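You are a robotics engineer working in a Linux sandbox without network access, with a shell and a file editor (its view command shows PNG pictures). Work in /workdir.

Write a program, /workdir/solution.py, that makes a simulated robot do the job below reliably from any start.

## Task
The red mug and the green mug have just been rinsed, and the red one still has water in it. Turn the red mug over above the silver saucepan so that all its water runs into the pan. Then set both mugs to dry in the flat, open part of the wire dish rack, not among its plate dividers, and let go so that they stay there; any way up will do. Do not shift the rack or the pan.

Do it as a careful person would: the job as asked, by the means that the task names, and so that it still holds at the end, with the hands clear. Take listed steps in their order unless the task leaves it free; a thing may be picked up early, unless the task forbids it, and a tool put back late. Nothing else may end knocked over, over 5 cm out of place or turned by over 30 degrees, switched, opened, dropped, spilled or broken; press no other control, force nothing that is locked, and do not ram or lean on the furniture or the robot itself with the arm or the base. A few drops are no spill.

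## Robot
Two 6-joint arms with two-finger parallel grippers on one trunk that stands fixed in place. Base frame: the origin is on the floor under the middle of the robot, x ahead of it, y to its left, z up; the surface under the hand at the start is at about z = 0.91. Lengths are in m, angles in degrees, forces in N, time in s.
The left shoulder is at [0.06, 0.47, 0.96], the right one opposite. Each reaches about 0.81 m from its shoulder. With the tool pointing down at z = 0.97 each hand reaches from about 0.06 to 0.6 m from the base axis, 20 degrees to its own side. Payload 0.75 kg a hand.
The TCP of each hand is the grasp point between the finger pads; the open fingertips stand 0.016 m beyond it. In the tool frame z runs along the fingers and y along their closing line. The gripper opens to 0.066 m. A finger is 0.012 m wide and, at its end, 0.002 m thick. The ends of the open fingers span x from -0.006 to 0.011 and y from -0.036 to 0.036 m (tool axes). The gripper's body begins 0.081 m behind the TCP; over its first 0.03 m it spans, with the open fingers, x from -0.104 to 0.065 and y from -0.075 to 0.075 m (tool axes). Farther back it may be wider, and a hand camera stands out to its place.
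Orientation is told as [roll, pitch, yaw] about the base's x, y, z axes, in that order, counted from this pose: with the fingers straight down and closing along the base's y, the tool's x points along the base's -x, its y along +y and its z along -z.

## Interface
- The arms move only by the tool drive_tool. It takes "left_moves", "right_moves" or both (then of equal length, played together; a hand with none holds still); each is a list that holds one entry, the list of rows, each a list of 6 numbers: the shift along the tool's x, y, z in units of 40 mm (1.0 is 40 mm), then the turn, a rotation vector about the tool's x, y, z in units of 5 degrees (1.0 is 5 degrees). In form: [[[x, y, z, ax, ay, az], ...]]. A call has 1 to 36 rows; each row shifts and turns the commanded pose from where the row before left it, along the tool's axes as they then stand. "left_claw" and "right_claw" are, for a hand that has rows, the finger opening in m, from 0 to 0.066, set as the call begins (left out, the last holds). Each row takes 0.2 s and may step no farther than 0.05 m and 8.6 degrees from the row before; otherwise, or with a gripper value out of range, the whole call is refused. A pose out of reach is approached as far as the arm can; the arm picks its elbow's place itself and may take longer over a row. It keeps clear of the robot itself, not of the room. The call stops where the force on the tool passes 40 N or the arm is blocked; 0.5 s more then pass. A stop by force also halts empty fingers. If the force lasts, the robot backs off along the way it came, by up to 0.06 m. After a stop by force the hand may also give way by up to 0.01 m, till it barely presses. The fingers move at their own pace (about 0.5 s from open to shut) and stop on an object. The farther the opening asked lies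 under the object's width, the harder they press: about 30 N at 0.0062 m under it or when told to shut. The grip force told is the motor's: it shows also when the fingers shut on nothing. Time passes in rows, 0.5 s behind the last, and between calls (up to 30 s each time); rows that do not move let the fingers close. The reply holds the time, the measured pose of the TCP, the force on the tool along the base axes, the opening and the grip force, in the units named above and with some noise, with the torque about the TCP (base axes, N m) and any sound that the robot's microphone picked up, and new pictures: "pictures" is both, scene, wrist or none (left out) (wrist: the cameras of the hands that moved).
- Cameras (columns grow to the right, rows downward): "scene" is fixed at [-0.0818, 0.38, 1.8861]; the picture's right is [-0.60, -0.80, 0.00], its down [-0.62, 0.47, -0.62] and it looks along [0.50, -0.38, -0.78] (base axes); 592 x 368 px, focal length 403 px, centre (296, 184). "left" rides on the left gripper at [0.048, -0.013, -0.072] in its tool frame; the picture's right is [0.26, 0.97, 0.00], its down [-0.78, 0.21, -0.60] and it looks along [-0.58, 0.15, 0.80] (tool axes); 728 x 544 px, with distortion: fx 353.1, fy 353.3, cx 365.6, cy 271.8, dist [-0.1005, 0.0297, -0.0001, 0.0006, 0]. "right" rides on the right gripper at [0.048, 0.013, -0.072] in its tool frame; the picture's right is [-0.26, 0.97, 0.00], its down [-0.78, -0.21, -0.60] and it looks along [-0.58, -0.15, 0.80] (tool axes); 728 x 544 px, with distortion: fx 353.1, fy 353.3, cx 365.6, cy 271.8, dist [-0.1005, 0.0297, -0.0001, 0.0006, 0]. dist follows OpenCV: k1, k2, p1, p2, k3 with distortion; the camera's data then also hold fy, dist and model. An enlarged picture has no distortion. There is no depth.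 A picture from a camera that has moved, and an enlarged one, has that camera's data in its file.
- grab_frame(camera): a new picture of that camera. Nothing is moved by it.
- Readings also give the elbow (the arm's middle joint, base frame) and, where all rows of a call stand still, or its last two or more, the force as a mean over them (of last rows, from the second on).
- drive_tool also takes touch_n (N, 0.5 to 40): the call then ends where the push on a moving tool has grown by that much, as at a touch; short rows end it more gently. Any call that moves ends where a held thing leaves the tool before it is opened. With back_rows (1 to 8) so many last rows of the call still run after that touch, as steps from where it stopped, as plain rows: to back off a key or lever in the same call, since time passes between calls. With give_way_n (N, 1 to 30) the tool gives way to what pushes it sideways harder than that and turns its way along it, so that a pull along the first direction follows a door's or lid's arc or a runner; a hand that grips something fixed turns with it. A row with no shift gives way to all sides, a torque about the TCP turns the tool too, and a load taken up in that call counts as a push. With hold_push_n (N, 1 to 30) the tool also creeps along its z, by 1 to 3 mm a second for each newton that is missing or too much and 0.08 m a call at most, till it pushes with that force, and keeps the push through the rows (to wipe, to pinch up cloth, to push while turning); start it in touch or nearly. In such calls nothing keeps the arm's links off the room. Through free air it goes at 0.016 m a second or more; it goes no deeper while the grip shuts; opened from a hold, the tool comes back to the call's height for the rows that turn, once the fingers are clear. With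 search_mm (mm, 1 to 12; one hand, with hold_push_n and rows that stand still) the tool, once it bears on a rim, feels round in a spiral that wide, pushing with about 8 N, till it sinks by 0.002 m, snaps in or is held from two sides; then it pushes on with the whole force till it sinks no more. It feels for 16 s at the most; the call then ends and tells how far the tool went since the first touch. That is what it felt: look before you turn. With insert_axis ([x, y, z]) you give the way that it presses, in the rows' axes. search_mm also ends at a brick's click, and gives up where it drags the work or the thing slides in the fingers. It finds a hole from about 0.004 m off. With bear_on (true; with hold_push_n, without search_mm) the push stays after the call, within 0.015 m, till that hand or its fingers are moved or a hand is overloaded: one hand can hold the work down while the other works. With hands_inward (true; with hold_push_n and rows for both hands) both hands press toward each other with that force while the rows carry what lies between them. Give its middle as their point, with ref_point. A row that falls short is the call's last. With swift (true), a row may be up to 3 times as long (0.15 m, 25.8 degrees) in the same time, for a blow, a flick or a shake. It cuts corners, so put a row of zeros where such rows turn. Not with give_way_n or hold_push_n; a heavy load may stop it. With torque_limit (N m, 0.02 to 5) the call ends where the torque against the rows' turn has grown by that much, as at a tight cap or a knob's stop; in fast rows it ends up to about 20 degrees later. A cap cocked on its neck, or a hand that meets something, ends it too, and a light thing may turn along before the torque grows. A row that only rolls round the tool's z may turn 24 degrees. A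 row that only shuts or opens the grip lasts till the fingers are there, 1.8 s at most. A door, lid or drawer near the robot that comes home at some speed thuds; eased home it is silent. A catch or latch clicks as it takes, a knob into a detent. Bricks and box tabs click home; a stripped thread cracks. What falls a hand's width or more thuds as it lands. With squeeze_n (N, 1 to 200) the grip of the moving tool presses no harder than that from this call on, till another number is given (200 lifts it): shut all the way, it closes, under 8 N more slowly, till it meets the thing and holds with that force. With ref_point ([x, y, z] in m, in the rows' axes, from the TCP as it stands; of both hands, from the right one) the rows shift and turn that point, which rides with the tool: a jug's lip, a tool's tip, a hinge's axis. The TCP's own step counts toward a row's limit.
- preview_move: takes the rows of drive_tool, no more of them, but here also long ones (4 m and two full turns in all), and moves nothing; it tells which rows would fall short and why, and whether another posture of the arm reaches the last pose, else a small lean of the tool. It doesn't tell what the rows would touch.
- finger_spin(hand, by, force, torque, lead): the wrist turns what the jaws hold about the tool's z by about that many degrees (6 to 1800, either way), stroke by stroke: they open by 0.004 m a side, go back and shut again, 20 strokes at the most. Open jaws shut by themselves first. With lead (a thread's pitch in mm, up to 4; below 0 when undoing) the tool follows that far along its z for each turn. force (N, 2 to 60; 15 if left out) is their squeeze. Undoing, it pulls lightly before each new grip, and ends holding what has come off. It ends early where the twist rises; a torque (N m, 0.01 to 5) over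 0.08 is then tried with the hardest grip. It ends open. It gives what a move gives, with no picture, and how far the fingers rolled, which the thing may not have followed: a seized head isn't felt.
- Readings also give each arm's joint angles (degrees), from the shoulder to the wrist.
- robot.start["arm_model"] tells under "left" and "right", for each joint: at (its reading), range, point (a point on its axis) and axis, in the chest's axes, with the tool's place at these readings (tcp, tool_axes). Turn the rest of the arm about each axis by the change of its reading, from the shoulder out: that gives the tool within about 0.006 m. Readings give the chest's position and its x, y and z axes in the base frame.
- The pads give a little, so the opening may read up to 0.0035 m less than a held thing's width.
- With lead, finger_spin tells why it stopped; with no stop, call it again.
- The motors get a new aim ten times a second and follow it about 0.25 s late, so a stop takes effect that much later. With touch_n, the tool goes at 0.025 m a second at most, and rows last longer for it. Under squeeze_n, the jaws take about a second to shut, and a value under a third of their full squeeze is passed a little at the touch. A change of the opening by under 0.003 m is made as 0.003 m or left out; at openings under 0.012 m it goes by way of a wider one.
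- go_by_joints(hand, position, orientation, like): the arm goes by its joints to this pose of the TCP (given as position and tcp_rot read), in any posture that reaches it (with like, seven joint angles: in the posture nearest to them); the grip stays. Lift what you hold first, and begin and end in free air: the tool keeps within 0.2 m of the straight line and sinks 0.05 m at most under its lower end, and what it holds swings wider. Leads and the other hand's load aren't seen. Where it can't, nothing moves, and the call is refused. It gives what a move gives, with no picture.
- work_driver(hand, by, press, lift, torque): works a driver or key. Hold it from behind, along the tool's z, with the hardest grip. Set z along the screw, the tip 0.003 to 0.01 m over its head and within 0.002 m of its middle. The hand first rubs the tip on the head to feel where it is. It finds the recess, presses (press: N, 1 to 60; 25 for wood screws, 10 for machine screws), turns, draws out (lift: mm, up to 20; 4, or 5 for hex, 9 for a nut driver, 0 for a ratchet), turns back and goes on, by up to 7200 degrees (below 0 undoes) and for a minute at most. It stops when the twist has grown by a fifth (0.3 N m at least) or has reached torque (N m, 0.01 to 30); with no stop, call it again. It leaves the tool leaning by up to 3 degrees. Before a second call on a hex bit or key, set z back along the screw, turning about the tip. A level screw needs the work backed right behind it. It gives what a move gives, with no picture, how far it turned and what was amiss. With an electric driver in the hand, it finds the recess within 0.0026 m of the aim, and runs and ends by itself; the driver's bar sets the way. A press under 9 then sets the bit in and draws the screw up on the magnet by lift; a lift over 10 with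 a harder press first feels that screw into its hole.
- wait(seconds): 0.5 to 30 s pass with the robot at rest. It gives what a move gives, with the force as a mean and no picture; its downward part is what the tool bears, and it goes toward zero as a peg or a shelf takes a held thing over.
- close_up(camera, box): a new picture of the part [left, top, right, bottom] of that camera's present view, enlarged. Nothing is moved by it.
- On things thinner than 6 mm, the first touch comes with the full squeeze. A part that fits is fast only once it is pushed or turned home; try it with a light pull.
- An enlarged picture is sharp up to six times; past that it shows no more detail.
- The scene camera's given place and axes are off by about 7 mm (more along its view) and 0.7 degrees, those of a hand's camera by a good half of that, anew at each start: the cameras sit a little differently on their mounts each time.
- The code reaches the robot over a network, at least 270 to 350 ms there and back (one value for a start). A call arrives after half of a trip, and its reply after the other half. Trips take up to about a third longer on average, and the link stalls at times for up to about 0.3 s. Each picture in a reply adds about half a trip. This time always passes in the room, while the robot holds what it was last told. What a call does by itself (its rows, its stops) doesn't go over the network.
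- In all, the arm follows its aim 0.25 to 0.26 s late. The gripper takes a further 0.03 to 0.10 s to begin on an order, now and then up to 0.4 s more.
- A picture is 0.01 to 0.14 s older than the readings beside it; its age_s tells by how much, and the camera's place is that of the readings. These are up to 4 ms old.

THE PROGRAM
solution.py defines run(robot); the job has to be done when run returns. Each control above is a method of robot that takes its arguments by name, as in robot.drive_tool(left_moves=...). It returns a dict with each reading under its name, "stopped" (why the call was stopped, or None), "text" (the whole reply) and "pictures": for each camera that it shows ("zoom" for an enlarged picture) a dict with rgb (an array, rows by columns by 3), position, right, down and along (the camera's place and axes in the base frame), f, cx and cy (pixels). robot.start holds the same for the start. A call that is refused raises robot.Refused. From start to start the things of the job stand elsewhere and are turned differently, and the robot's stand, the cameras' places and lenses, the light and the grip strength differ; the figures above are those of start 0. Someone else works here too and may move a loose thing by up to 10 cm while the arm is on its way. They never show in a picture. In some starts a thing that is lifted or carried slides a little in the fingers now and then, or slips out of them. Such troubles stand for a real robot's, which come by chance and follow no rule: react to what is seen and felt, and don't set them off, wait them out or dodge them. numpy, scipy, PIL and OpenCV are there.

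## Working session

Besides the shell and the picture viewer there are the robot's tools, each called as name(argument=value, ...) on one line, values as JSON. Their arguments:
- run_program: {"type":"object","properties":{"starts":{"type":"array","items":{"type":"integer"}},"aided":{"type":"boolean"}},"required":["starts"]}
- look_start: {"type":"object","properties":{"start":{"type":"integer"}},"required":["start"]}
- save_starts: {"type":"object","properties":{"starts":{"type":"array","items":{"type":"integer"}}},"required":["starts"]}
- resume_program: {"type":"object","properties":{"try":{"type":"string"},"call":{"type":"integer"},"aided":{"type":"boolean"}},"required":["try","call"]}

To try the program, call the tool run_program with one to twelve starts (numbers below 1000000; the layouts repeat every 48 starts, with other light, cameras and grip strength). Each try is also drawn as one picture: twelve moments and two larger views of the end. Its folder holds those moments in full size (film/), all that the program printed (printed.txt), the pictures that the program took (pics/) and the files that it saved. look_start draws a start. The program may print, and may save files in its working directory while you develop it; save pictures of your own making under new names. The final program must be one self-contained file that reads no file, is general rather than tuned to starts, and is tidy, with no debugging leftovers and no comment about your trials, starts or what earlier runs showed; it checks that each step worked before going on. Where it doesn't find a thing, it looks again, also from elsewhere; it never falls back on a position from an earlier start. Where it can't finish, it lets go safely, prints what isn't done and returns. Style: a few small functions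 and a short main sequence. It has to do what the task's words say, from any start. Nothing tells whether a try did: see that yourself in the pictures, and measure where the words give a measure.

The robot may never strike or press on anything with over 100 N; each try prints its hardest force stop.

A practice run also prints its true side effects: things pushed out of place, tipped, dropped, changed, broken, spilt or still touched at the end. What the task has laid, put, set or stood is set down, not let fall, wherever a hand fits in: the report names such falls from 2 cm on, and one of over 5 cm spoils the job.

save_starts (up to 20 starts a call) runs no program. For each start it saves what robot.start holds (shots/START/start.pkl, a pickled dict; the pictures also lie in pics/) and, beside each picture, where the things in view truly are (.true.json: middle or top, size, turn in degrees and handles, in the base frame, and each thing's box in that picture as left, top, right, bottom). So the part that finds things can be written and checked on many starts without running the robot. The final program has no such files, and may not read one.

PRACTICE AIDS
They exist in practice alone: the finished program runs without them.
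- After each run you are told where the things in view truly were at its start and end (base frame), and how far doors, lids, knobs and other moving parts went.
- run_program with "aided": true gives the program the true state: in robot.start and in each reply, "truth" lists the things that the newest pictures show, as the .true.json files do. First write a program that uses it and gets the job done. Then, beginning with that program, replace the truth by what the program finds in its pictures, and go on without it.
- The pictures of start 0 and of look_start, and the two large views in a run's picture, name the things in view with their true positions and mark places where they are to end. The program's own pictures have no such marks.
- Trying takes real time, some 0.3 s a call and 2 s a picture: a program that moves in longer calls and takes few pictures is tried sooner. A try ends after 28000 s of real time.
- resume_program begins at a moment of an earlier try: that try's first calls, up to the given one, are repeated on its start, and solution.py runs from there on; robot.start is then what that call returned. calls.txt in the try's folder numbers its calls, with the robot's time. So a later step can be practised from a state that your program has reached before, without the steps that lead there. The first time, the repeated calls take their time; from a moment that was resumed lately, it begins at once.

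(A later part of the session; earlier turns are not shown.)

```bash
cd /workdir && wc -l src/*.py && cat src/a_geometry.py src/b_vision.py
```

```text
  121 src/a_geometry.py
  320 src/b_vision.py
  155 src/c_arm.py
  199 src/d_plan.py
  113 src/e_kitchen.py
  209 src/f_job.py
 1117 total
"""Empty the red mug into the saucepan, then stand the red and the green mug in the dish rack.

Poses are 4 x 4 matrices in the base frame; lengths are in metres and angles in degrees.
"""
from collections import namedtuple
from functools import partial

import cv2
import numpy as np
from scipy.ndimage import distance_transform_edt, map_coordinates
from scipy.spatial.transform import Rotation

RED, GREEN, PAN, RACK = "red mug", "green mug", "saucepan", "dish rack"
COUNTER = 0.91
MUG_R, MUG_H, MUG_WALL = 0.039, 0.095, 0.004
PAN_R, PAN_H = 0.09, 0.105
RACK_FLOOR, RACK_FLAT = 0.024, -0.08

inv, norm, random = np.linalg.inv, np.linalg.norm, np.random.default_rng(0)


class Setback(Exception):
    """A step went wrong; a new attempt may put it right."""


# ---------------------------------------------------------------- geometry

def shift(x=0.0, y=0.0, z=0.0):
    pose = np.tile(np.eye(4), np.broadcast(x, y, z).shape + (1, 1))
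    pose[..., 0, 3], pose[..., 1, 3], pose[..., 2, 3] = x, y, z
    return pose


def turn(axis, angle):
    i, j = {"x": (1, 2), "y": (2, 0), "z": (0, 1)}[axis]
    angle = np.radians(angle)
    pose = np.tile(np.eye(4), np.shape(angle) + (1, 1))
    pose[..., i, i] = pose[..., j, j] = np.cos(angle)
    pose[..., j, i], pose[..., i, j] = np.sin(angle), -np.sin(angle)
    return pose


def twist(step):
    """The pose for a shift and a rotation vector in radians."""
    pose = shift(*step.T[:3])
    pose[..., :3, :3] = Rotation.from_rotvec(step[..., 3:]).as_matrix()
    return pose


def untwist(pose):
    return np.r_[pose[:3, 3], Rotation.from_matrix(pose[:3, :3]).as_rotvec()]


def apply(pose, points):
    return np.asarray(points) @ np.swapaxes(pose[..., :3, :3], -1, -2) + pose[..., None, :3, 3]


def heading(pose):
    return np.degrees(np.arctan2(pose[..., 1, 0], pose[..., 0, 0]))


def tilt(pose):
    return np.degrees(np.arccos(np.clip(pose[..., 2, 2], -1, 1)))


def fallen(pose):
    return tilt(pose) > 25


def middle_height(lean):
    """How high the middle of a mug is when it rests with this tilt."""
    return MUG_R * np.sin(np.radians(lean)) + MUG_H / 2 * np.abs(np.cos(np.radians(lean)))


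def upright(x, y, yaw=0.0, z=COUNTER):
    return shift(x, y, z) @ turn("z", yaw)


def turned_like(pose, model):
    """The pose, turned about its z till its x points as the model's does."""
    return pose @ turn("z", heading(inv(pose) @ model))


def apart(a, b):
    """The distance between two places, seen from above."""
    return norm((a - b)[..., :2, 3], axis=-1)


def wrap(angle):
    return (angle + 180) % 360 - 180


def ring(radius, z, angles):
    angles = np.radians(angles)
    return np.stack(np.broadcast_arrays(radius * np.cos(angles), radius * np.sin(angles), z), -1)


def segment(a, b, spacing):
    return np.linspace(a, b, int(np.linalg.norm(np.subtract(b, a)) / spacing) + 2)


def breed(cost, bounds, count):
    """Search the box `bounds` for the row of least cost by breeding the best trials."""
    low, high = np.array(bounds, float).T
    trials = random.uniform(low, high, (4 * count, len(low)))
    for spread in np.geomspace(0.2, 0.01, 12):
        best = trials[np.argsort(cost(trials))[:60]]
        trials = np.tile(best, (count // 60, 1))
        trials[60:] = np.clip(trials[60:] + spread * (high - low) * random.normal(size=trials[60:].shape), low, high)
    return best[0]


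def peaks(poses, scores, count, spacing):
    """The best rated poses, each at least `spacing` from the others."""
    best = []
    for _ in range(count):
        best.append(poses[scores.argmax()])
        scores = np.where(apart(poses, best[-1]) < spacing, -1, scores)
    return best


# ---------------------------------------------------------------- pictures

class View:
    """A picture together with the camera that took it."""

    def __init__(self, picture, offset=0.0):
        self.rgb = picture["rgb"].astype(np.float32)
        self.eye = np.add(picture["position"], offset)
        self.axes = np.array([picture["right"], picture["down"], picture["along"]])
        self.pose = np.vstack([np.c_[self.axes.T, self.eye], [0, 0, 0, 1]])
        self.focal = np.array([picture["f"], picture.get("fy", picture["f"])])
        self.middle = np.array([picture["cx"], picture["cy"]]) - 0.5
        self.dist = picture.get("dist", np.zeros(5))

    def project(self, points):
        ray = (points - self.eye) @ self.axes.T
        flat = ray[..., :2] / np.maximum(ray[..., 2:], 1e-3)
        r2 = np.minimum((flat ** 2).sum(-1, keepdims=True), 4)
        return self.middle + self.focal * flat * (1 + self.dist[0] * r2 + self.dist[1] * r2 ** 2)

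    def shows(self, points):
        pixels = self.project(points)
        return ((pixels >= 0) & (pixels < self.rgb.shape[1::-1])).all(-1)

    def sample(self, image, points):
        return lookup(image, self.project(points))

    def scale(self, pose):
        """Pixels per metre at that place."""
        return self.focal[0] / norm(pose[:3, 3] - self.eye)


def lookup(image, pixels, outside="constant"):
    return map_coordinates(image, [pixels[..., 1], pixels[..., 0]], order=1, mode=outside)


def blur(image, sigma):
    return cv2.GaussianBlur(image, (0, 0), sigma)


def floor_grid(near, span, step):
    """Points around the pose `near` and at its height, rows along y and columns along x."""
    offsets = np.arange(-span, span + step / 2, step)
    return near[:3, 3] + np.stack(np.broadcast_arrays(offsets, offsets[:, None], 0.0), -1)


def fit_outline(view, respond, outline, pose, slack, reaches):
    """Move `pose` till its outline lies on the picture's features.

    outline(eye) gives points, their tangents and a point on the inner side of each, in the thing's
    frame; respond(pixels) rates the pixels of short lines across the outline; slack is how far the
    pose is expected to be off (x, y, z, then degrees about them). Returns the pose, and how much of
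    the outline was matched and how much lies in the picture, as summed pixels per metre at its points.
    """
    prior, weight = pose, 1 / np.r_[slack[:3], np.radians(slack[3:])] ** 2
    for reach in reaches:
        points, tangents, inner = outline(apply(inv(pose), view.eye)[0])
        seen = view.shows(apply(pose, points))
        points, tangents, inner = points[seen], tangents[seen], inner[seen]
        if len(points) < 10:
            return prior, 0, len(points)
        pixels = view.project(apply(pose, points))
        along = (view.project(apply(pose, points + 1e-4 * tangents)) - pixels) / 1e-4
        across = along[:, ::-1] * [1, -1] / (norm(along, axis=1, keepdims=True) + 1e-9)
        across *= np.where(((view.project(apply(pose, inner)) - pixels) * across).sum(1) < 0, -1, 1)[:, None]
        steps = np.arange(-reach, reach + 0.1, 0.25)
        response = respond(pixels[:, None] + steps[:, None] * across[:, None], across[:, None])
        best = (response * (1 - 0.3 * (steps / reach) ** 2)).argmax(1)
        offset, strength = steps[best], np.clip(response[np.arange(len(best)), best], 0, 1)
        strength = strength * (np.abs(offset) < reach) * (strength > 0.3)
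        slopes = np.stack([((view.project(apply(pose @ twist(1e-5 * axis), points)) - pixels) * across).sum(1) / 1e-5
                           for axis in np.eye(6)], 1)
        step, drift = np.zeros(6), untwist(inv(prior) @ pose)
        for width in np.geomspace(reach, max(reach / 4, 0.7), 5):
            trust = 0.1 * strength / (1 + ((offset - slopes @ step) / width) ** 2) ** 2
            step = np.linalg.solve(slopes.T * trust @ slopes + np.diag(weight), slopes.T @ (trust * offset) - weight * drift)
        pose = pose @ twist(step)
    matched = (strength > 0) & (np.abs(offset - slopes @ step) < max(1.5, reach / 2))
    return pose, norm(along[matched], axis=1).sum(), norm(along, axis=1).sum()


def onto_plane(view, pose, height, level):
    """Slide a pose along the line of sight till it rests on `level`; `height` is its best seen height."""
    ray = apply(pose, [0, 0, height])[0] - view.eye
    lean = 0 if not fallen(pose) else 90 if abs(tilt(pose) - 90) < 12 else tilt(pose)
    level += middle_height(lean) + (height - MUG_H / 2) * np.cos(np.radians(lean))
    x, y, z = view.eye + ray * (level - view.eye[2]) / ray[2]
    return turned_like(upright(x, y, heading(pose @ turn("y", -90)), z) @ turn("y", lean) @ shift(z=-height), pose)


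# ---------------------------------------------------------------- mugs

HANDLE = np.array([[0.040, 0, 0.079], [0.050, 0, 0.081], [0.060, 0, 0.079], [0.068, 0, 0.072], [0.072, 0, 0.063],
                   [0.072, 0, 0.053], [0.068, 0, 0.043], [0.060, 0, 0.034], [0.050, 0, 0.028], [0.040, 0, 0.025]])
LIP, RIM, SOLE, FOOT = (0.0372, 0.0948), (0.0387, 0.094), (0.034, 0.0), (0.038, 0.004)  # radius and height


def glaze(view, name):
    """How much each pixel looks like the mug's outside, from 0 to 1."""
    r, g, b = np.moveaxis(blur(view.rgb, 0.7), 2, 0)
    if name == RED:
        return np.clip(((r - np.maximum(g, b)) / (r + g + 25) - 0.10) / 0.22, 0, 1)
    return np.clip(((g - np.maximum(r, b)) / (r + g + 25) + 0.01) / 0.11, 0, 1)


def mug_outline(eye):
    facing = np.degrees(np.arctan2(eye[1], eye[0]))
    half = np.degrees(np.arccos(min(1, MUG_R / np.hypot(*eye[:2]))))
    near, far = facing + np.arange(8 - half, half - 8, 5), facing + np.arange(half + 5, 355 - half, 5)
    arcs = []
    for pale, edge, inward in ((LIP, RIM, -0.005), (SOLE, FOOT, 0.005)):
        facing_us = (pale[1] - eye[2]) * inward > 0
        arcs += [(*pale, np.arange(0, 360, 4), 0.002, 0), (*edge, far, -0.002, 0)] if facing_us else [(*edge, near, 0, inward)]
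    curves = [[ring(radius, z, angles), ring(1, 0, angles + 90), ring(radius + out, z + up, angles)]
              for radius, z, angles, out, up in arcs]
    heights = np.linspace(0.01, MUG_H - 0.005, 28)
    for angle in (facing - half, facing + half) if half > 20 else ():
        curves.append([ring(MUG_R, heights, angle), ring(0, 1 + 0 * heights, angle), ring(MUG_R - 0.005, heights, angle)])
    return [np.vstack(part) for part in zip(*curves)]


def fit_mug(view, name, starts, slack, share=0.25):
    """The best fit of the mug's outline from these starts; None if less than `share` of it is found."""
    image, scale = glaze(view, name), view.scale(starts[0] @ shift(z=MUG_H))
    reaches = [max(2.5, scale * metres) for metres in (0.008, 0.006, 0.004, 0.003, 0.002, 0.0015, 0.001, 0.001)]

    def respond(pixels, across):
        return (lookup(image, pixels + across, "nearest") - lookup(image, pixels - across, "nearest")) / 0.6

    fits = [fit_outline(view, respond, mug_outline, start, slack, reaches) for start in starts]
    pose, matched, total = max(fits, key=lambda fit: fit[1])
    return pose if matched > share * max(total, 100 * scale) else None


def search_mug(view, near, span, name):
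    """Poses around `near`, and how much each shows a coloured wall under a pale opening."""
    image, light = glaze(view, name), view.rgb.min(2)
    grid = floor_grid(near, span, 0.005).reshape(-1, 3)
    toward = view.eye - grid
    poses = shift(*grid.T) @ turn("z", np.degrees(np.arctan2(toward[:, 1], toward[:, 0])))
    wall = np.vstack([ring(MUG_R, z, np.arange(-50, 51, 25)) for z in (0.03, 0.055, 0.075, 0.088)])
    opening = ring(0.024, MUG_H, np.arange(0, 360, 45))
    beside = np.vstack([ring(MUG_R + 0.012, z, [-90, 90]) for z in (0.04, 0.065, 0.09)])
    wall, opening, beside = (apply(poses, part) for part in (wall, opening, beside))
    coloured = view.sample(image, wall).sum(1) / np.maximum(view.shows(wall).sum(1), 12)
    pale = (np.clip(view.sample(light, opening) / 50, 0, 1) * (1 - view.sample(image, opening))).mean(1)
    return poses, coloured * pale * (1 - view.sample(image, beside).mean(1))


def flipped(mug):
    return mug @ shift(z=MUG_H) @ turn("x", 180)


def search_fallen(view, near, span, name):
    """The lying or leaning pose in which the mug's wall covers most of its colour, with the nearer end as the opening."""
    image, wall = glaze(view, name), ring(MUG_R, np.linspace(0.003, 0.092, 12)[:, None], np.arange(0, 360, 15)).reshape(-1, 3)

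    def poses(trials):
        x, y, yaw, lean = trials.T
        return upright(x, y, yaw, COUNTER + middle_height(lean)) @ turn("y", lean) @ shift(z=-MUG_H / 2)

    def cost(trials):
        sight = apply(inv(poses(trials)), [view.eye]) - wall
        facing = np.maximum((sight * wall)[..., :2].sum(-1) / norm(sight, axis=-1), 0)
        return (facing * (0.5 - view.sample(image, apply(poses(trials), wall)))).sum(-1)

    pose = poses(breed(cost, [(at - span, at + span) for at in near[:2, 3]] + [(-180, 180), (30, 90)], 480))
    return pose if apply(inv(pose), view.eye)[0, 2] > MUG_H / 2 else flipped(pose)


def aim_handle(view, name, pose, known):
    """Turn a mug's pose about its axis so that x points to the handle; in doubt, as in `known`. Returns the match too."""
    image, lit = glaze(view, name), (view.rgb.max(2) > 45).astype(np.float32)
    yaws = np.arange(0, 360, 2.0)
    bar = np.vstack([segment(a, b, 0.004) + [0, side, 0] for a, b in zip(HANDLE, HANDLE[1:]) for side in (-0.004, 0.004)])
    points = apply(turn("z", yaws), bar)
    sight = apply(inv(pose), view.eye)[0] - points
    line = points + np.arange(-0.12, 0.12, 0.005)[:, None, None, None] * sight / norm(sight, axis=-1, keepdims=True)
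    free = ((norm(line[..., :2], axis=-1) > MUG_R + 0.002) | (np.abs(line[..., 2] - MUG_H / 2) > MUG_H / 2 + 0.002)).all(0)
    points = apply(pose, points.reshape(-1, 3)).reshape(points.shape)
    coloured = view.sample(image, points)
    score = ((coloured - 0.4 * np.maximum(coloured, view.sample(lit, points))) * free).mean(1)
    score = np.convolve(np.r_[score[-2:], score, score[:2]], np.ones(5) / 5, "valid")
    poses = pose @ turn("z", yaws)
    score += 0.01 * (poses * known)[:, :3, :3].sum((1, 2))
    return poses[score.argmax()], score.max()


def locate_mug(view, near, span, name):
    """The mug's pose, standing or fallen, with x toward its handle; None if it isn't there."""
    starts = peaks(*search_mug(view, near, span, name), 4, 0.02) + [near, search_fallen(view, near, span, name)]
    pose = fit_mug(view, name, starts, [0.02, 0.02, 0.02, 3, 3, 0.01])
    if pose is None:
        return None
    ways = [pose, flipped(pose)] if fallen(pose) else [pose]
    return max((aim_handle(view, name, way, near) for way in ways), key=lambda aimed: aimed[1])[0]


# ---------------------------------------------------------------- saucepan

PAN_HANDLE = segment([0.10, 0, 0.098], [0.25, 0, 0.128], 0.01)


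def edge_field(view, near):
    """The cosine and sine of twice the gradient's direction; 0 where there is no clear edge."""
    sigma = max(0.6, 0.001 * view.scale(near))
    gy, gx = np.gradient(blur(np.log(view.rgb.mean(2) + 15), sigma) * sigma / 0.02)
    cosine, sine, energy = (blur(part, max(0.6, 0.002 * view.scale(near))) for part in (gx ** 2 - gy ** 2, 2 * gx * gy, gx ** 2 + gy ** 2))
    return cosine / (1 + energy), sine / (1 + energy)


def edge_match(view, field, points, tangents):
    """From 1 where the picture has an edge along the tangent to -1 where it has one across it."""
    pixels = view.project(points)
    along = view.project(points + 1e-3 * tangents) - pixels
    twice = 2 * np.arctan2(along[..., 1], along[..., 0])
    return -lookup(field[0], pixels) * np.cos(twice) - lookup(field[1], pixels) * np.sin(twice)


def search_pan(view, near, span):
    """Poses around `near`, and how much each shows a colourless round rim of the pan's size."""
    field, angles = edge_field(view, near), np.arange(0, 360, 7.5)
    grid = floor_grid(near, span, 0.004).reshape(-1, 1, 3)
    rim = edge_match(view, field, grid + ring(PAN_R - 0.0025, PAN_H, angles), ring(1, 0, angles + 90))
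    chroma = (view.rgb.max(2) - view.rgb.min(2)) / (view.rgb.max(2) + 20)
    tinted = view.sample(chroma, grid + ring(0.06, PAN_H, angles[::4])).mean(1)
    return shift(*grid[:, 0].T), rim.mean(1) - np.maximum(tinted - 0.25, 0)


def locate_pan(view, near, span):
    """The pan's pose, with x toward its handle; None if it isn't there."""
    poses, scores = search_pan(view, near, span)
    poses = poses[scores.argmax()] @ turn("z", np.arange(0, 360, 1.0))
    bar = np.vstack([PAN_HANDLE + [0, y, 0] for y in np.linspace(-0.009, 0.009, 7)])
    match = edge_match(view, edge_field(view, near), apply(poses, bar), poses[:, None, :3, 0])
    return poses[match.mean(1).argmax()] if scores.max() > 0.58 else None


# ---------------------------------------------------------------- dish rack
# Its frame: x along the long side, y from the flat part toward the plate dividers.

def rack_wires():
    wires = []
    for x, y, z in ((0.206, 0.1565, 0.122), (0.204, 0.1555, 0.0735), (0.200, 0.151, 0.022)):
        wires += [([0.025 - x, s * y, z], [x - 0.025, s * y, z]) for s in (-1, 1)]
        wires += [([s * x, 0.025 - y, z], [s * x, y - 0.025, z]) for s in (-1, 1)]
    wires += [([x, -0.135, 0.022], [x, 0.135, 0.022]) for x in (*np.linspace(-0.1735, 0.0945, 10), 0.144, 0.1735)]
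    wires += [([-0.19, y, 0.0195], [0.19, y, 0.0195]) for y in (-0.0875, -0.003, 0.0995)]
    wires += [([x, 0.012, 0.097], [x, 0.088, 0.097]) for x in np.linspace(-0.167, 0.101, 10)]
    return np.array(wires)


def wire_points(spacing):
    runs = [segment(a, b, spacing) for a, b in rack_wires()]
    return np.vstack(runs), np.vstack([np.tile((run[-1] - run[0]) / norm(run[-1] - run[0]), (len(run), 1)) for run in runs])


def wire_field(view, near):
    """Thin lines that are greyer than the warm counter around them, from -1 to 1."""
    sigma = max(0.7, 0.0015 * view.scale(near))
    cool = (view.rgb[..., 2] - view.rgb[..., 0]) / (view.rgb[..., 2] + view.rgb[..., 0] + 20)
    line = blur(cool, sigma) - blur(cool, 2.5 * sigma)
    return np.tanh(line / np.sqrt(blur(line ** 2, 6 * sigma) + 0.003 ** 2))


def search_rack(view, near, span):
    """Poses around `near`, each with the yaw at which the wires match best, and that match."""
    step, margin = 0.003, 88
    image, points = wire_field(view, near), wire_points(step)[0]
    grid = floor_grid(near, span + margin * step, step)
    layers = np.round(points[:, 2] / 0.01)
    plans = {layer: view.sample(image, grid + [0, 0, points[layers == layer, 2].mean()]) for layer in set(layers)}
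    best, best_yaw = -1.0, 0.0
    for yaw in np.arange(0, 360, 1.5):
        cells = np.round(apply(turn("z", yaw), points) / step).astype(int) + margin
        score = 0
        for layer, plan in plans.items():
            stencil = np.zeros((2 * margin + 1,) * 2, np.float32)
            stencil[cells[layers == layer, 1], cells[layers == layer, 0]] = 1 / len(points)
            score = score + cv2.matchTemplate(plan, stencil, cv2.TM_CCORR)
        best, best_yaw = np.maximum(score, best), np.where(score > best, yaw, best_yaw)
    x, y, z = grid[margin:-margin, margin:-margin].reshape(-1, 3).T
    return upright(x, y, best_yaw.ravel(), z), best.ravel()


def fit_rack(view, starts):
    """The best fit from these starts, or from a wire or half a turn beside it. Returns its match and pose."""
    image, (points, tangents) = wire_field(view, starts[0]), wire_points(0.008)
    reaches = [max(2, view.scale(starts[0]) * metres) for metres in (0.008, 0.006, 0.005, 0.004, 0.003, 0.003)]
    best = -1, None
    for _ in range(5):
        before = best[0]
        for start in starts:
            pose = fit_outline(view, lambda pixels, _: lookup(image, pixels), lambda _: (points, tangents, points),
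                               start, [0.025, 0.025, 0.025, 2, 2, 2], reaches)[0]
            wires = apply(pose, points)
            match = view.sample(image, wires).sum() / max(view.shows(wires).sum(), 0.6 * len(points))
            best = (match, pose) if match > best[0] else best
        if best[0] < before + 0.01:
            break
        starts = [*best[1] @ shift([-0.06, -0.03, 0, 0.03, 0.06]), *best[1] @ turn("z", 180) @ shift([0, 0.012])]
    return best


def locate_rack(view, near, span):
    """The rack's pose; None if it isn't there."""
    match, pose = fit_rack(view, peaks(*search_rack(view, near, span), 8, 0.012))
    return pose if match > 0.48 else None


def track_rack(view, rack):
    """Where a hand's camera, which may point several degrees beside its readings, sees the rack; None if nowhere."""
    image, points = blur(wire_field(view, rack), 1.5), wire_points(0.02)[0]

    def poses(steps):
        return shift(*view.eye) @ twist(steps) @ shift(*-view.eye) @ rack

    step = breed(lambda steps: -view.sample(image, apply(poses(steps), points)).mean(1), [(-0.035, 0.035)] * 3 + [(-0.11, 0.11)] * 3, 1800)
    match, pose = fit_rack(view, [poses(step)])
    return pose if match > 0.42 else None
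```

```bash
cd /workdir && cat src/c_arm.py src/d_plan.py
```

```text
# ---------------------------------------------------------------- arms
# Joints: base yaw, upper arm and forearm from the vertical, forearm roll, wrist bend, tool roll.
# Moving things are sets of balls (x, y, z, radius).

UPPER_ARM, FOREARM, HAND = 0.3059, 0.300, 0.1997
DOWN = turn("y", 180)
JOINT_ENDS = np.array([174, 180, 360, 174, 125, 174])
ROW_UNITS = np.repeat([0.04, np.radians(5)], 3)
CARRY_HEIGHT = 0.155
HAND_BALLS = np.array(
    [(0, side * y, z, r) for side in (-1, 1)
     for y, z, r in ((0.019, 0.009, 0.008), (0.022, -0.01, 0.013), (0.027, -0.033, 0.02), (0.03, -0.058, 0.027))]
    + [(0.005, y, -0.089, 0.028) for y in (-0.058, -0.02, 0.02, 0.058)]
    + [(0.054, -0.015, -0.085, 0.018), (0.054, 0.015, -0.085, 0.018), (-0.065, 0, -0.12, 0.03), (-0.095, 0, -0.12, 0.032),
       (0, 0, -0.14, 0.04), (0, 0, -0.2, 0.045)])
MUG_BALLS = np.array([(*point, 0.004) for z in (0.004, MUG_H - 0.004) for point in ring(0.035, z, np.arange(0, 360, 30))]
                     + [(0, 0, z, MUG_R) for z in (0.039, 0.056)] + [(*point, 0.007) for point in HANDLE[1:-1:2]])


def headroom(poses, balls):
    """The height of the lowest ball over the counter."""
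    return (apply(poses, balls[:, :3])[..., 2] - balls[:, 3]).min(-1) - COUNTER


def forward(shoulder, joints):
    yaw, upper, fore, roll, bend, spin = np.moveaxis(joints, -1, 0)
    elbow = shift(*shoulder) @ turn("z", yaw) @ turn("y", upper) @ shift(z=UPPER_ARM) @ turn("y", fore - upper)
    return elbow @ shift(z=FOREARM) @ turn("z", roll) @ turn("y", bend) @ turn("z", spin) @ shift(z=HAND)


def inverse(shoulder, tool):
    """Joints for tool poses, and how far each is from the nearest limit (below 0: out of reach)."""
    x, y, z = np.moveaxis(tool[..., :3, 3] - HAND * tool[..., :3, 2] - shoulder, -1, 0)
    out, far = np.hypot(x, y), np.sqrt(x * x + y * y + z * z)

    def corner(a, b, opposite):
        return np.degrees(np.arccos(np.clip((a * a + b * b - opposite ** 2) / (2 * a * b), -1, 1)))

    yaw = np.degrees(np.arctan2(y, x))
    upper = np.degrees(np.arctan2(out, z)) - corner(UPPER_ARM, far, FOREARM)
    elbow = 180 - corner(UPPER_ARM, FOREARM, far)
    wrist = turn("y", -upper - elbow) @ turn("z", -yaw) @ tool
    roll = np.degrees(np.arctan2(wrist[..., 1, 2], wrist[..., 0, 2]))
    spin = np.degrees(np.arctan2(wrist[..., 2, 1], -wrist[..., 2, 0]))
    bend = tilt(wrist)
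    short = 300 * np.maximum(far - UPPER_ARM - FOREARM, 0)
    room = np.min([110 - np.abs(yaw), upper + 35, 78 - upper, (elbow - 10 - short) / 2, 140 - elbow,
                   172 - np.abs(roll), 172 - np.abs(spin), bend - 10, 124 - bend], 0)
    return np.stack([yaw, upper, upper + elbow, roll, bend, spin], -1), room


def between(a, b, metres, degrees):
    """Poses from a (left out) straight to b, in steps no longer than these."""
    step = untwist(inv(a) @ b)
    count = max(1, int(np.ceil(max(norm(step[:3]) / metres, np.degrees(norm(step[3:])) / degrees))))
    return [a @ twist(step * (i + 1) / count) for i in range(count)]


class Arm:
    """`goal` is where the tool should be, `aim` what the soft joints are told for that, `tool` where it is.

    `load` names the mug in the hand, and `grasp` the tool's pose in that mug's frame.
    """

    def __init__(self, robot, side):
        self.robot, self.side, self.load, self.grasp = robot, side, None, None
        self.offset, self.bias = np.zeros(3), np.zeros(6)
        self.shoulder = np.add(robot.start["arm_model"][side]["point"][1], robot.start["chest position"])
        self.read(robot.start)
        self.goal = self.aim = self.tool
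        self.mount = inv(self.tool) @ View(robot.start["pictures"][side]).pose
        self.aside = self.joints(self.tool) + [np.copysign(80, self.shoulder[1]), 0, 0, 0, 0, 0]

    def read(self, reply):
        self.reply, self.width = reply, reply[self.side + "_gripper_width"]
        roll, pitch, yaw = reply[self.side + "_tcp_rot"]
        place = shift(*reply[self.side + "_position"] + self.offset)
        self.tool = place @ turn("z", yaw) @ turn("y", pitch) @ turn("x", roll) @ DOWN

    def correct(self, error):
        """Shift all that the arm knows of its own place."""
        self.offset, self.shoulder = self.offset + error, self.shoulder + error
        self.goal, self.aim, self.tool = shift(*error) @ [self.goal, self.aim, self.tool]

    def joints(self, poses):
        return inverse(self.shoulder, np.asarray(poses))[0]

    def onward(self, poses):
        """The rest of a path, after the pose nearest to the tool."""
        nearest = norm((poses - self.tool) * [HAND, HAND, HAND, 1], axis=(1, 2)).argmin()
        return poses[min(nearest + 1, len(poses) - 1):]

    def drive(self, poses, metres, degrees, **options):
        """One run through the poses. Returns why it fell short, or None."""
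        path, joints = [self.aim], np.unwrap(self.joints([self.aim, *poses]), period=360, axis=0)[1:] + self.bias
        for pose in forward(self.shoulder, np.clip(joints, -JOINT_ENDS, JOINT_ENDS)):
            path += between(path[-1], pose, metres, degrees)
        rows = [(untwist(inv(a) @ b) / ROW_UNITS).tolist() for a, b in zip(path, path[1:])]
        for first in range(0, len(rows), 36):
            self.read(self.robot.drive_tool(**{self.side + "_moves": [rows[first:first + 36]]}, **options))
            self.aim = self.tool
            if self.reply["stopped"]:
                return self.reply["stopped"]
            if "out of reach" in self.reply["text"]:
                position, turned, like = (self.reply[self.side + key] for key in ("_position", "_tcp_rot", "_joint angles"))
                self.read(self.robot.go_by_joints(hand=self.side, position=position, orientation=turned, like=like))
                return "a pose is out of reach"
        self.aim = path[-1]

    def follow(self, poses, metres=0.03, degrees=6.0, claw=None):
        """Drive through the poses. A nearly straight arm misjudges force and reach, so there it tries again."""
        for _ in range(6):
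            stop = self.drive(poses, metres, degrees, **({} if claw is None else {self.side + "_claw": claw}))
            self.goal = self.tool if stop else poses[-1]
            if self.load and (self.width < 0.0015 or "left the tool" in str(stop)):
                self.load = None
                raise Setback("the mug is not in the fingers")
            if not stop:
                return
            if self.reply["stopped"] and np.diff(self.joints(self.tool))[1] > 50:
                break
            poses = self.onward(np.asarray(poses))
        raise Setback(stop)

    def trim(self):
        """Learn from the tool's lag how much the joints sag."""
        self.bias = np.clip(self.bias + 0.8 * (self.joints(self.goal) - self.joints(self.tool)), -6, 6)

    def settle(self, tolerance):
        for _ in range(3):
            if norm(self.goal[:3, 3] - self.tool[:3, 3]) > tolerance:
                self.trim()
                self.follow([self.goal] * 2)

    def swing(self, target, claw=None):
        """Go joint by joint, above everything on the counter and without swaying a held mug."""
        a, b = self.joints([self.goal, target])
        poses = forward(self.shoulder, np.linspace(a, b, int(np.abs(b - a).max() / 4) + 2))
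        if self.load and not fallen(self.goal @ inv(self.grasp)):
            axes = poses[:, :3, :3] @ self.grasp[2, :3]
            for pose, axis, wanted in zip(poses, axes, np.linspace(axes[0], axes[-1], len(axes))):
                wrist = pose[:3, 3] - HAND * pose[:3, 2]
                pose[:3, :3] = Rotation.align_vectors([wanted], [axis])[0].as_matrix() @ pose[:3, :3]
                pose[:3, 3] = wrist + HAND * pose[:3, 2]
        room = np.minimum(headroom(poses, HAND_BALLS), headroom(poses @ inv(self.grasp), MUG_BALLS) if self.load else 1)
        self.follow([*shift(z=np.maximum(CARRY_HEIGHT - room, 0)) @ poses, target], claw=claw)

    def park(self):
        if not self.load and np.abs(self.joints(self.goal) - self.aside).max() > 5:
            self.swing(forward(self.shoulder, self.aside))

    def look(self):
        return View(self.robot.grab_frame(camera=self.side)["pictures"][self.side], self.offset)


# ---------------------------------------------------------------- planning
# A plan is rated by its margins (0 is the limit, 1 is comfortable) and a cost. Standing things are solid under their top.

CELL, CORNER = 0.005, np.array([0.1, -0.6, COUNTER])


def top_surface(name):
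    if name == RACK:
        dividers = np.vstack([segment([-0.167, y, 0.099], [0.101, y, 0.099], 0.003) for y in np.arange(-0.003, 0.1, 0.003)])
        return np.vstack([dividers, wire_points(0.003)[0] + [0, 0, 0.002]])
    radius, height, handle = (PAN_R, PAN_H, PAN_HANDLE) if name == PAN else (MUG_R, MUG_H, HANDLE)
    profile = np.vstack([segment([0, 0, height], [radius, 0, height], 0.003), segment([radius, 0, height], [radius, 0, 0], 0.003)])
    body = apply(turn("z", np.arange(0, 360, 2)), profile).reshape(-1, 3)
    bar = [segment(a, b, 0.003) + [0.004, y, 0.005] for a, b in zip(handle, handle[1:]) for y in np.linspace(-0.008, 0.008, 5)]
    return np.vstack([body, *bar])


def distance_field(places, but):
    """The distance to the nearest thing but one, on a grid over the counter; below 0 inside them."""
    top = np.zeros((190, 240))
    for name in places.keys() - {but}:
        points = apply(places[name], top_surface(name)) - CORNER
        points = points[points[:, 2] > RACK_FLOOR + 0.01]
        cells = np.clip(np.round(points[:, :2] / CELL).astype(int), 0, np.array(top.shape) - 1)
        np.maximum.at(top, tuple(cells.T), points[:, 2])
    solid = np.arange(50) * CELL < top[..., None]
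    return (distance_transform_edt(~solid) - distance_transform_edt(solid)) * CELL


def gap(field, poses, balls):
    cells = np.moveaxis((apply(poses, balls[:, :3]) - CORNER) / CELL, -1, 0)
    return (map_coordinates(field, cells, order=1, mode="nearest") - balls[:, 3]).min(-1)


def optimise(rate, bounds, count, needed=0.0):
    """The best parameters within `bounds`; None if they don't keep the `needed` margin."""
    def judge(trials):
        margins, cost = rate(*trials.T[..., None])
        least = np.stack([margin.min(1) for margin in margins], 1)
        return np.where(least > 0, np.exp(-2 * np.abs(least)), 3 - 8 * least).sum(1) + cost[:, 0], least

    best = breed(lambda trials: judge(trials)[0], bounds, count)
    return best if judge(best[None])[1].min() > needed else None


def reach_margins(arm, tools):
    joints, room = inverse(arm.shoulder, tools)
    return [room / 10, (60 - np.abs(np.diff(joints, axis=-2)).max(-1)) / 20]


def moving_margins(arm, field, tools, mugs):
    """The hand keeps clear of everything, and the mug comes no nearer to things than it is."""
    hand, mug = np.minimum(gap(field, tools, HAND_BALLS), headroom(tools, HAND_BALLS)), gap(field, mugs, MUG_BALLS)
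    return reach_margins(arm, tools) + [(hand - 0.006) / 0.015, (mug - np.minimum(mug[..., :1], 0.02) + 0.01) / 0.008]


def bearing(arm, pose):
    return np.degrees(np.arctan2(pose[..., 1, 3] - arm.shoulder[1], pose[..., 0, 3] - arm.shoulder[0]))


def plan_look(arm, target, distance, aside):
    """A tool pose whose camera sees the target from above, clear of the fingers."""
    def pose(azimuth, slant, far):
        sight = shift(*target[:3, 3] + [0, 0, 0.055]) @ turn("z", bearing(arm, target) + azimuth) @ turn("y", -slant)
        return sight @ shift(z=far * distance) @ turn("y", -14) @ DOWN @ turn("z", 90) @ inv(arm.mount)

    def rate(azimuth, slant, far):
        tools = pose(azimuth, slant, far)
        margins = [inverse(arm.shoulder, tools)[1] / 10, (headroom(tools, HAND_BALLS) - CARRY_HEIGHT) / 0.02]
        return margins, ((azimuth - aside) / 30) ** 2 + ((slant - 25) / 40) ** 2 + 4 * (far - 1) ** 2

    best = optimise(rate, [(-50, 50), (15, 75), (0.8, 3)], 300)
    if best is None:
        raise Setback(f"the {arm.side} hand gets no view of that place")
    return pose(*best)


def pinch(azimuth, side, lean):
    """The tool in a mug's frame, pinching the wall at the rim and leaning along it."""
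    tip = shift(0.0002 * lean, np.sign(side) * 0.036, MUG_H - 0.028 + 0.00026 * np.abs(lean))
    return turn("z", azimuth) @ tip @ turn("y", -lean) @ DOWN @ shift(-0.0025, 0, -0.016)


def way_in(grasp):
    """Tool poses in the mug's frame, from a distance at which the camera sees the whole rim down to the pinch."""
    return shift(z=[0.03, 0.024, 0.008, 0]) @ grasp @ shift(z=[-0.065, -0.025, 0, 0])


def way_up(arm, spot, back, low_pitch=0.0, high_pitch=0.0):
    """Mug poses from a spot to carrying height; drawing back and pitching the mug keep far spots in reach."""
    rise = np.linspace(0, 1, 7)
    pitch = low_pitch + (high_pitch - low_pitch) * np.minimum(1.5 * rise, 1)
    height = (COUNTER + CARRY_HEIGHT - spot[..., 2, 3]) * rise + MUG_R * np.sin(np.radians(pitch))
    facing = upright(spot[..., 0, 3], spot[..., 1, 3], bearing(arm, spot), spot[..., 2, 3])
    return facing @ shift(-back * rise ** 2, 0, height) @ turn("y", -pitch) @ inv(facing) @ spot


class Putting:
    """Standing a held mug within ranges of x and y in `frame`, as near as may be to the place `wish`."""

    def __init__(self, arm, field, frame, ranges, wish):
        self.arm, self.field, self.frame, self.wish = arm, field, frame, wish
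        self.bounds = [*ranges, (-170, 170), (0, 0.12), (0, 12), (0, 30)]

    def path(self, grasp, x, y, azimuth, *way):
        spot = self.frame @ shift(x, y)
        yaw = bearing(self.arm, spot) + azimuth - heading(grasp @ DOWN)
        return way_up(self.arm, upright(spot[..., 0, 3], spot[..., 1, 3], yaw, spot[..., 2, 3]), *way)[..., ::-1, :, :]

    def rate(self, grasp, x, y, azimuth, back, low_pitch, high_pitch):
        mugs = self.path(grasp, x, y, azimuth, back, low_pitch, high_pitch)
        margins = [(gap(self.field, mugs, MUG_BALLS) - 0.006) / 0.01, (gap(self.field, mugs @ grasp, HAND_BALLS) - 0.006) / 0.015]
        cost = 3 * apart(mugs[:, -1:], self.wish) + 3 * back + low_pitch / 40 + high_pitch / 200
        return margins + reach_margins(self.arm, mugs @ grasp), cost


class Pouring:
    """Turning a held mug over, with its lowest lip away from the fingers and above the pan's middle."""
    bounds = [(-200, 200), (-150, 150), (0, 150), (-20, 60), (0, 0.15)]

    def __init__(self, arm, field, pan):
        self.arm, self.field, self.pan = arm, field, pan

    def path(self, grasp, azimuth, swerve, first_lip, last_lip, back):
        part = np.linspace(0, 1, 16)
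        ahead = heading(grasp @ DOWN)
        side = np.sign((turn("z", -ahead) @ grasp)[..., 1, 3])
        lip = ahead - side * (first_lip + (last_lip - first_lip) * part)
        short = back * np.interp(part, [0.1, 0.35, 0.55], [1, 0.2, 0])
        mugs = (upright(*self.pan[:2, 3], bearing(self.arm, self.pan)) @ shift(-short) @ turn("z", azimuth + swerve * part)
                @ shift(-0.01) @ turn("y", 145 * part) @ shift(-MUG_R, 0, -MUG_H) @ turn("z", -lip))
        floor = np.interp(part, [0, 0.3], [CARRY_HEIGHT, PAN_H + 0.04])
        return shift(z=np.maximum(floor - headroom(mugs, MUG_BALLS), CARRY_HEIGHT - headroom(mugs @ grasp, HAND_BALLS))) @ mugs

    def rate(self, grasp, *columns):
        mugs = self.path(grasp, *columns)
        rim = ring(MUG_R, MUG_H, np.arange(0, 360, 10))
        heights = apply(mugs[:, 4:12], rim)[..., 2]
        lips = rim[heights.argmin(-1)]
        fingers = (norm(lips - grasp[..., :3, 3], axis=-1) - 0.05) / 0.015
        handle = (norm(lips - HANDLE[0], axis=-1) - 0.018) / 0.012
        travel = np.abs(np.diff(self.arm.joints(mugs @ grasp), axis=1)).max(-1).sum(1, keepdims=True)
        drop = heights.min(-1).mean(1, keepdims=True) - COUNTER - PAN_H
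        return reach_margins(self.arm, mugs @ grasp) + [fingers, handle], 8 * drop + travel / 400 + 2 * columns[-1]


def pinch_bounds(mug):
    return [(-170, 170), (-1, 1), (-60, 60) if fallen(mug) else (0, 35)]


def rate_pinch(arm, field, mugs, azimuth, side, lean):
    """The grasp for these parameters, and its margins on the way in and while it moves the mug along `mugs`."""
    mug = mugs[..., :1, :, :]
    grasp = pinch(bearing(arm, mug) + azimuth - heading(mug), side, lean)
    from_handle = np.abs(wrap(heading(grasp @ DOWN) + np.sign(side) * (90 + lean / 3))) - 35 - np.abs(lean) / 3
    tools = np.concatenate([mug @ way_in(grasp), mugs @ grasp], -3)
    return grasp, [from_handle / 15, *moving_margins(arm, field, tools, mugs)]


def plan_grasp(mug, use):
    """A pinch that also serves the use, and how to lift; best away from the counter's edge. None if there is none."""
    def rate(azimuth, side, lean, back, pitch, *rest):
        grasp, margins = rate_pinch(use.arm, use.field, way_up(use.arm, mug, back, 0, pitch), azimuth, side, lean)
        more, cost = use.rate(grasp, *rest)
        return more + margins, cost + 3 * back + pitch / 100 + (lean / 60) ** 2 - 8 * (mug @ grasp - mug)[..., 0, 3]

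    best = optimise(rate, pinch_bounds(mug) + [(0, 0.12), (0, 20)] + use.bounds, 1500)
    return None if best is None else (rate_pinch(use.arm, use.field, mug[None], *best[:3])[0][0], *best[3:5])


def plan_drag(mug, use):
    """How open fingers astride a fallen mug can drag it to where its rim is free, within the ranges of `use`.

    Returns the tool's way down in the mug's frame and the mug's poses on the counter; None if there is no way.
    """
    middle, part = mug @ shift(z=MUG_H / 2), np.linspace(0, 1, 9)
    start = upright(*middle[:2, 3], heading(mug @ turn("y", -90)), middle[2, 3])

    def drag(x, y, yaw, flip, lean):
        tool = start @ turn("z", 180 * (flip > 0)) @ shift(z=0.02) @ turn("y", lean) @ DOWN @ shift(z=-0.016)
        slides = shift((x - start[0, 3]) * part, (y - start[1, 3]) * part) @ start @ turn("z", yaw * part) @ inv(start)
        return inv(mug) @ tool @ shift(z=[-0.1, -0.05, -0.025, 0]), slides @ mug

    def rate(x, y, yaw, flip, lean, *pinching):
        way, mugs = drag(x, y, yaw, flip, lean)
        margins = moving_margins(use.arm, use.field, np.concatenate([mug @ way, mugs @ way[:, -1:]], 1), mugs)
        margins += rate_pinch(use.arm, use.field, mugs[:, -1:], *pinching)[1]
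        return margins, (yaw / 200) ** 2 + 3 * apart(upright(x, y), start) + (lean / 40) ** 2

    best = optimise(rate, [*use.bounds[:2], (-150, 150), (-1, 1), (-30, 30), *pinch_bounds(mug)], 1500)
    return None if best is None else drag(*best[:5])


def plan_path(use, needed):
    """The held mug's poses for this use, from carrying height on. None if the grasp doesn't allow it."""
    best = optimise(partial(use.rate, use.arm.grasp), use.bounds, 600, needed)
    return None if best is None else use.path(use.arm.grasp, *best)
```

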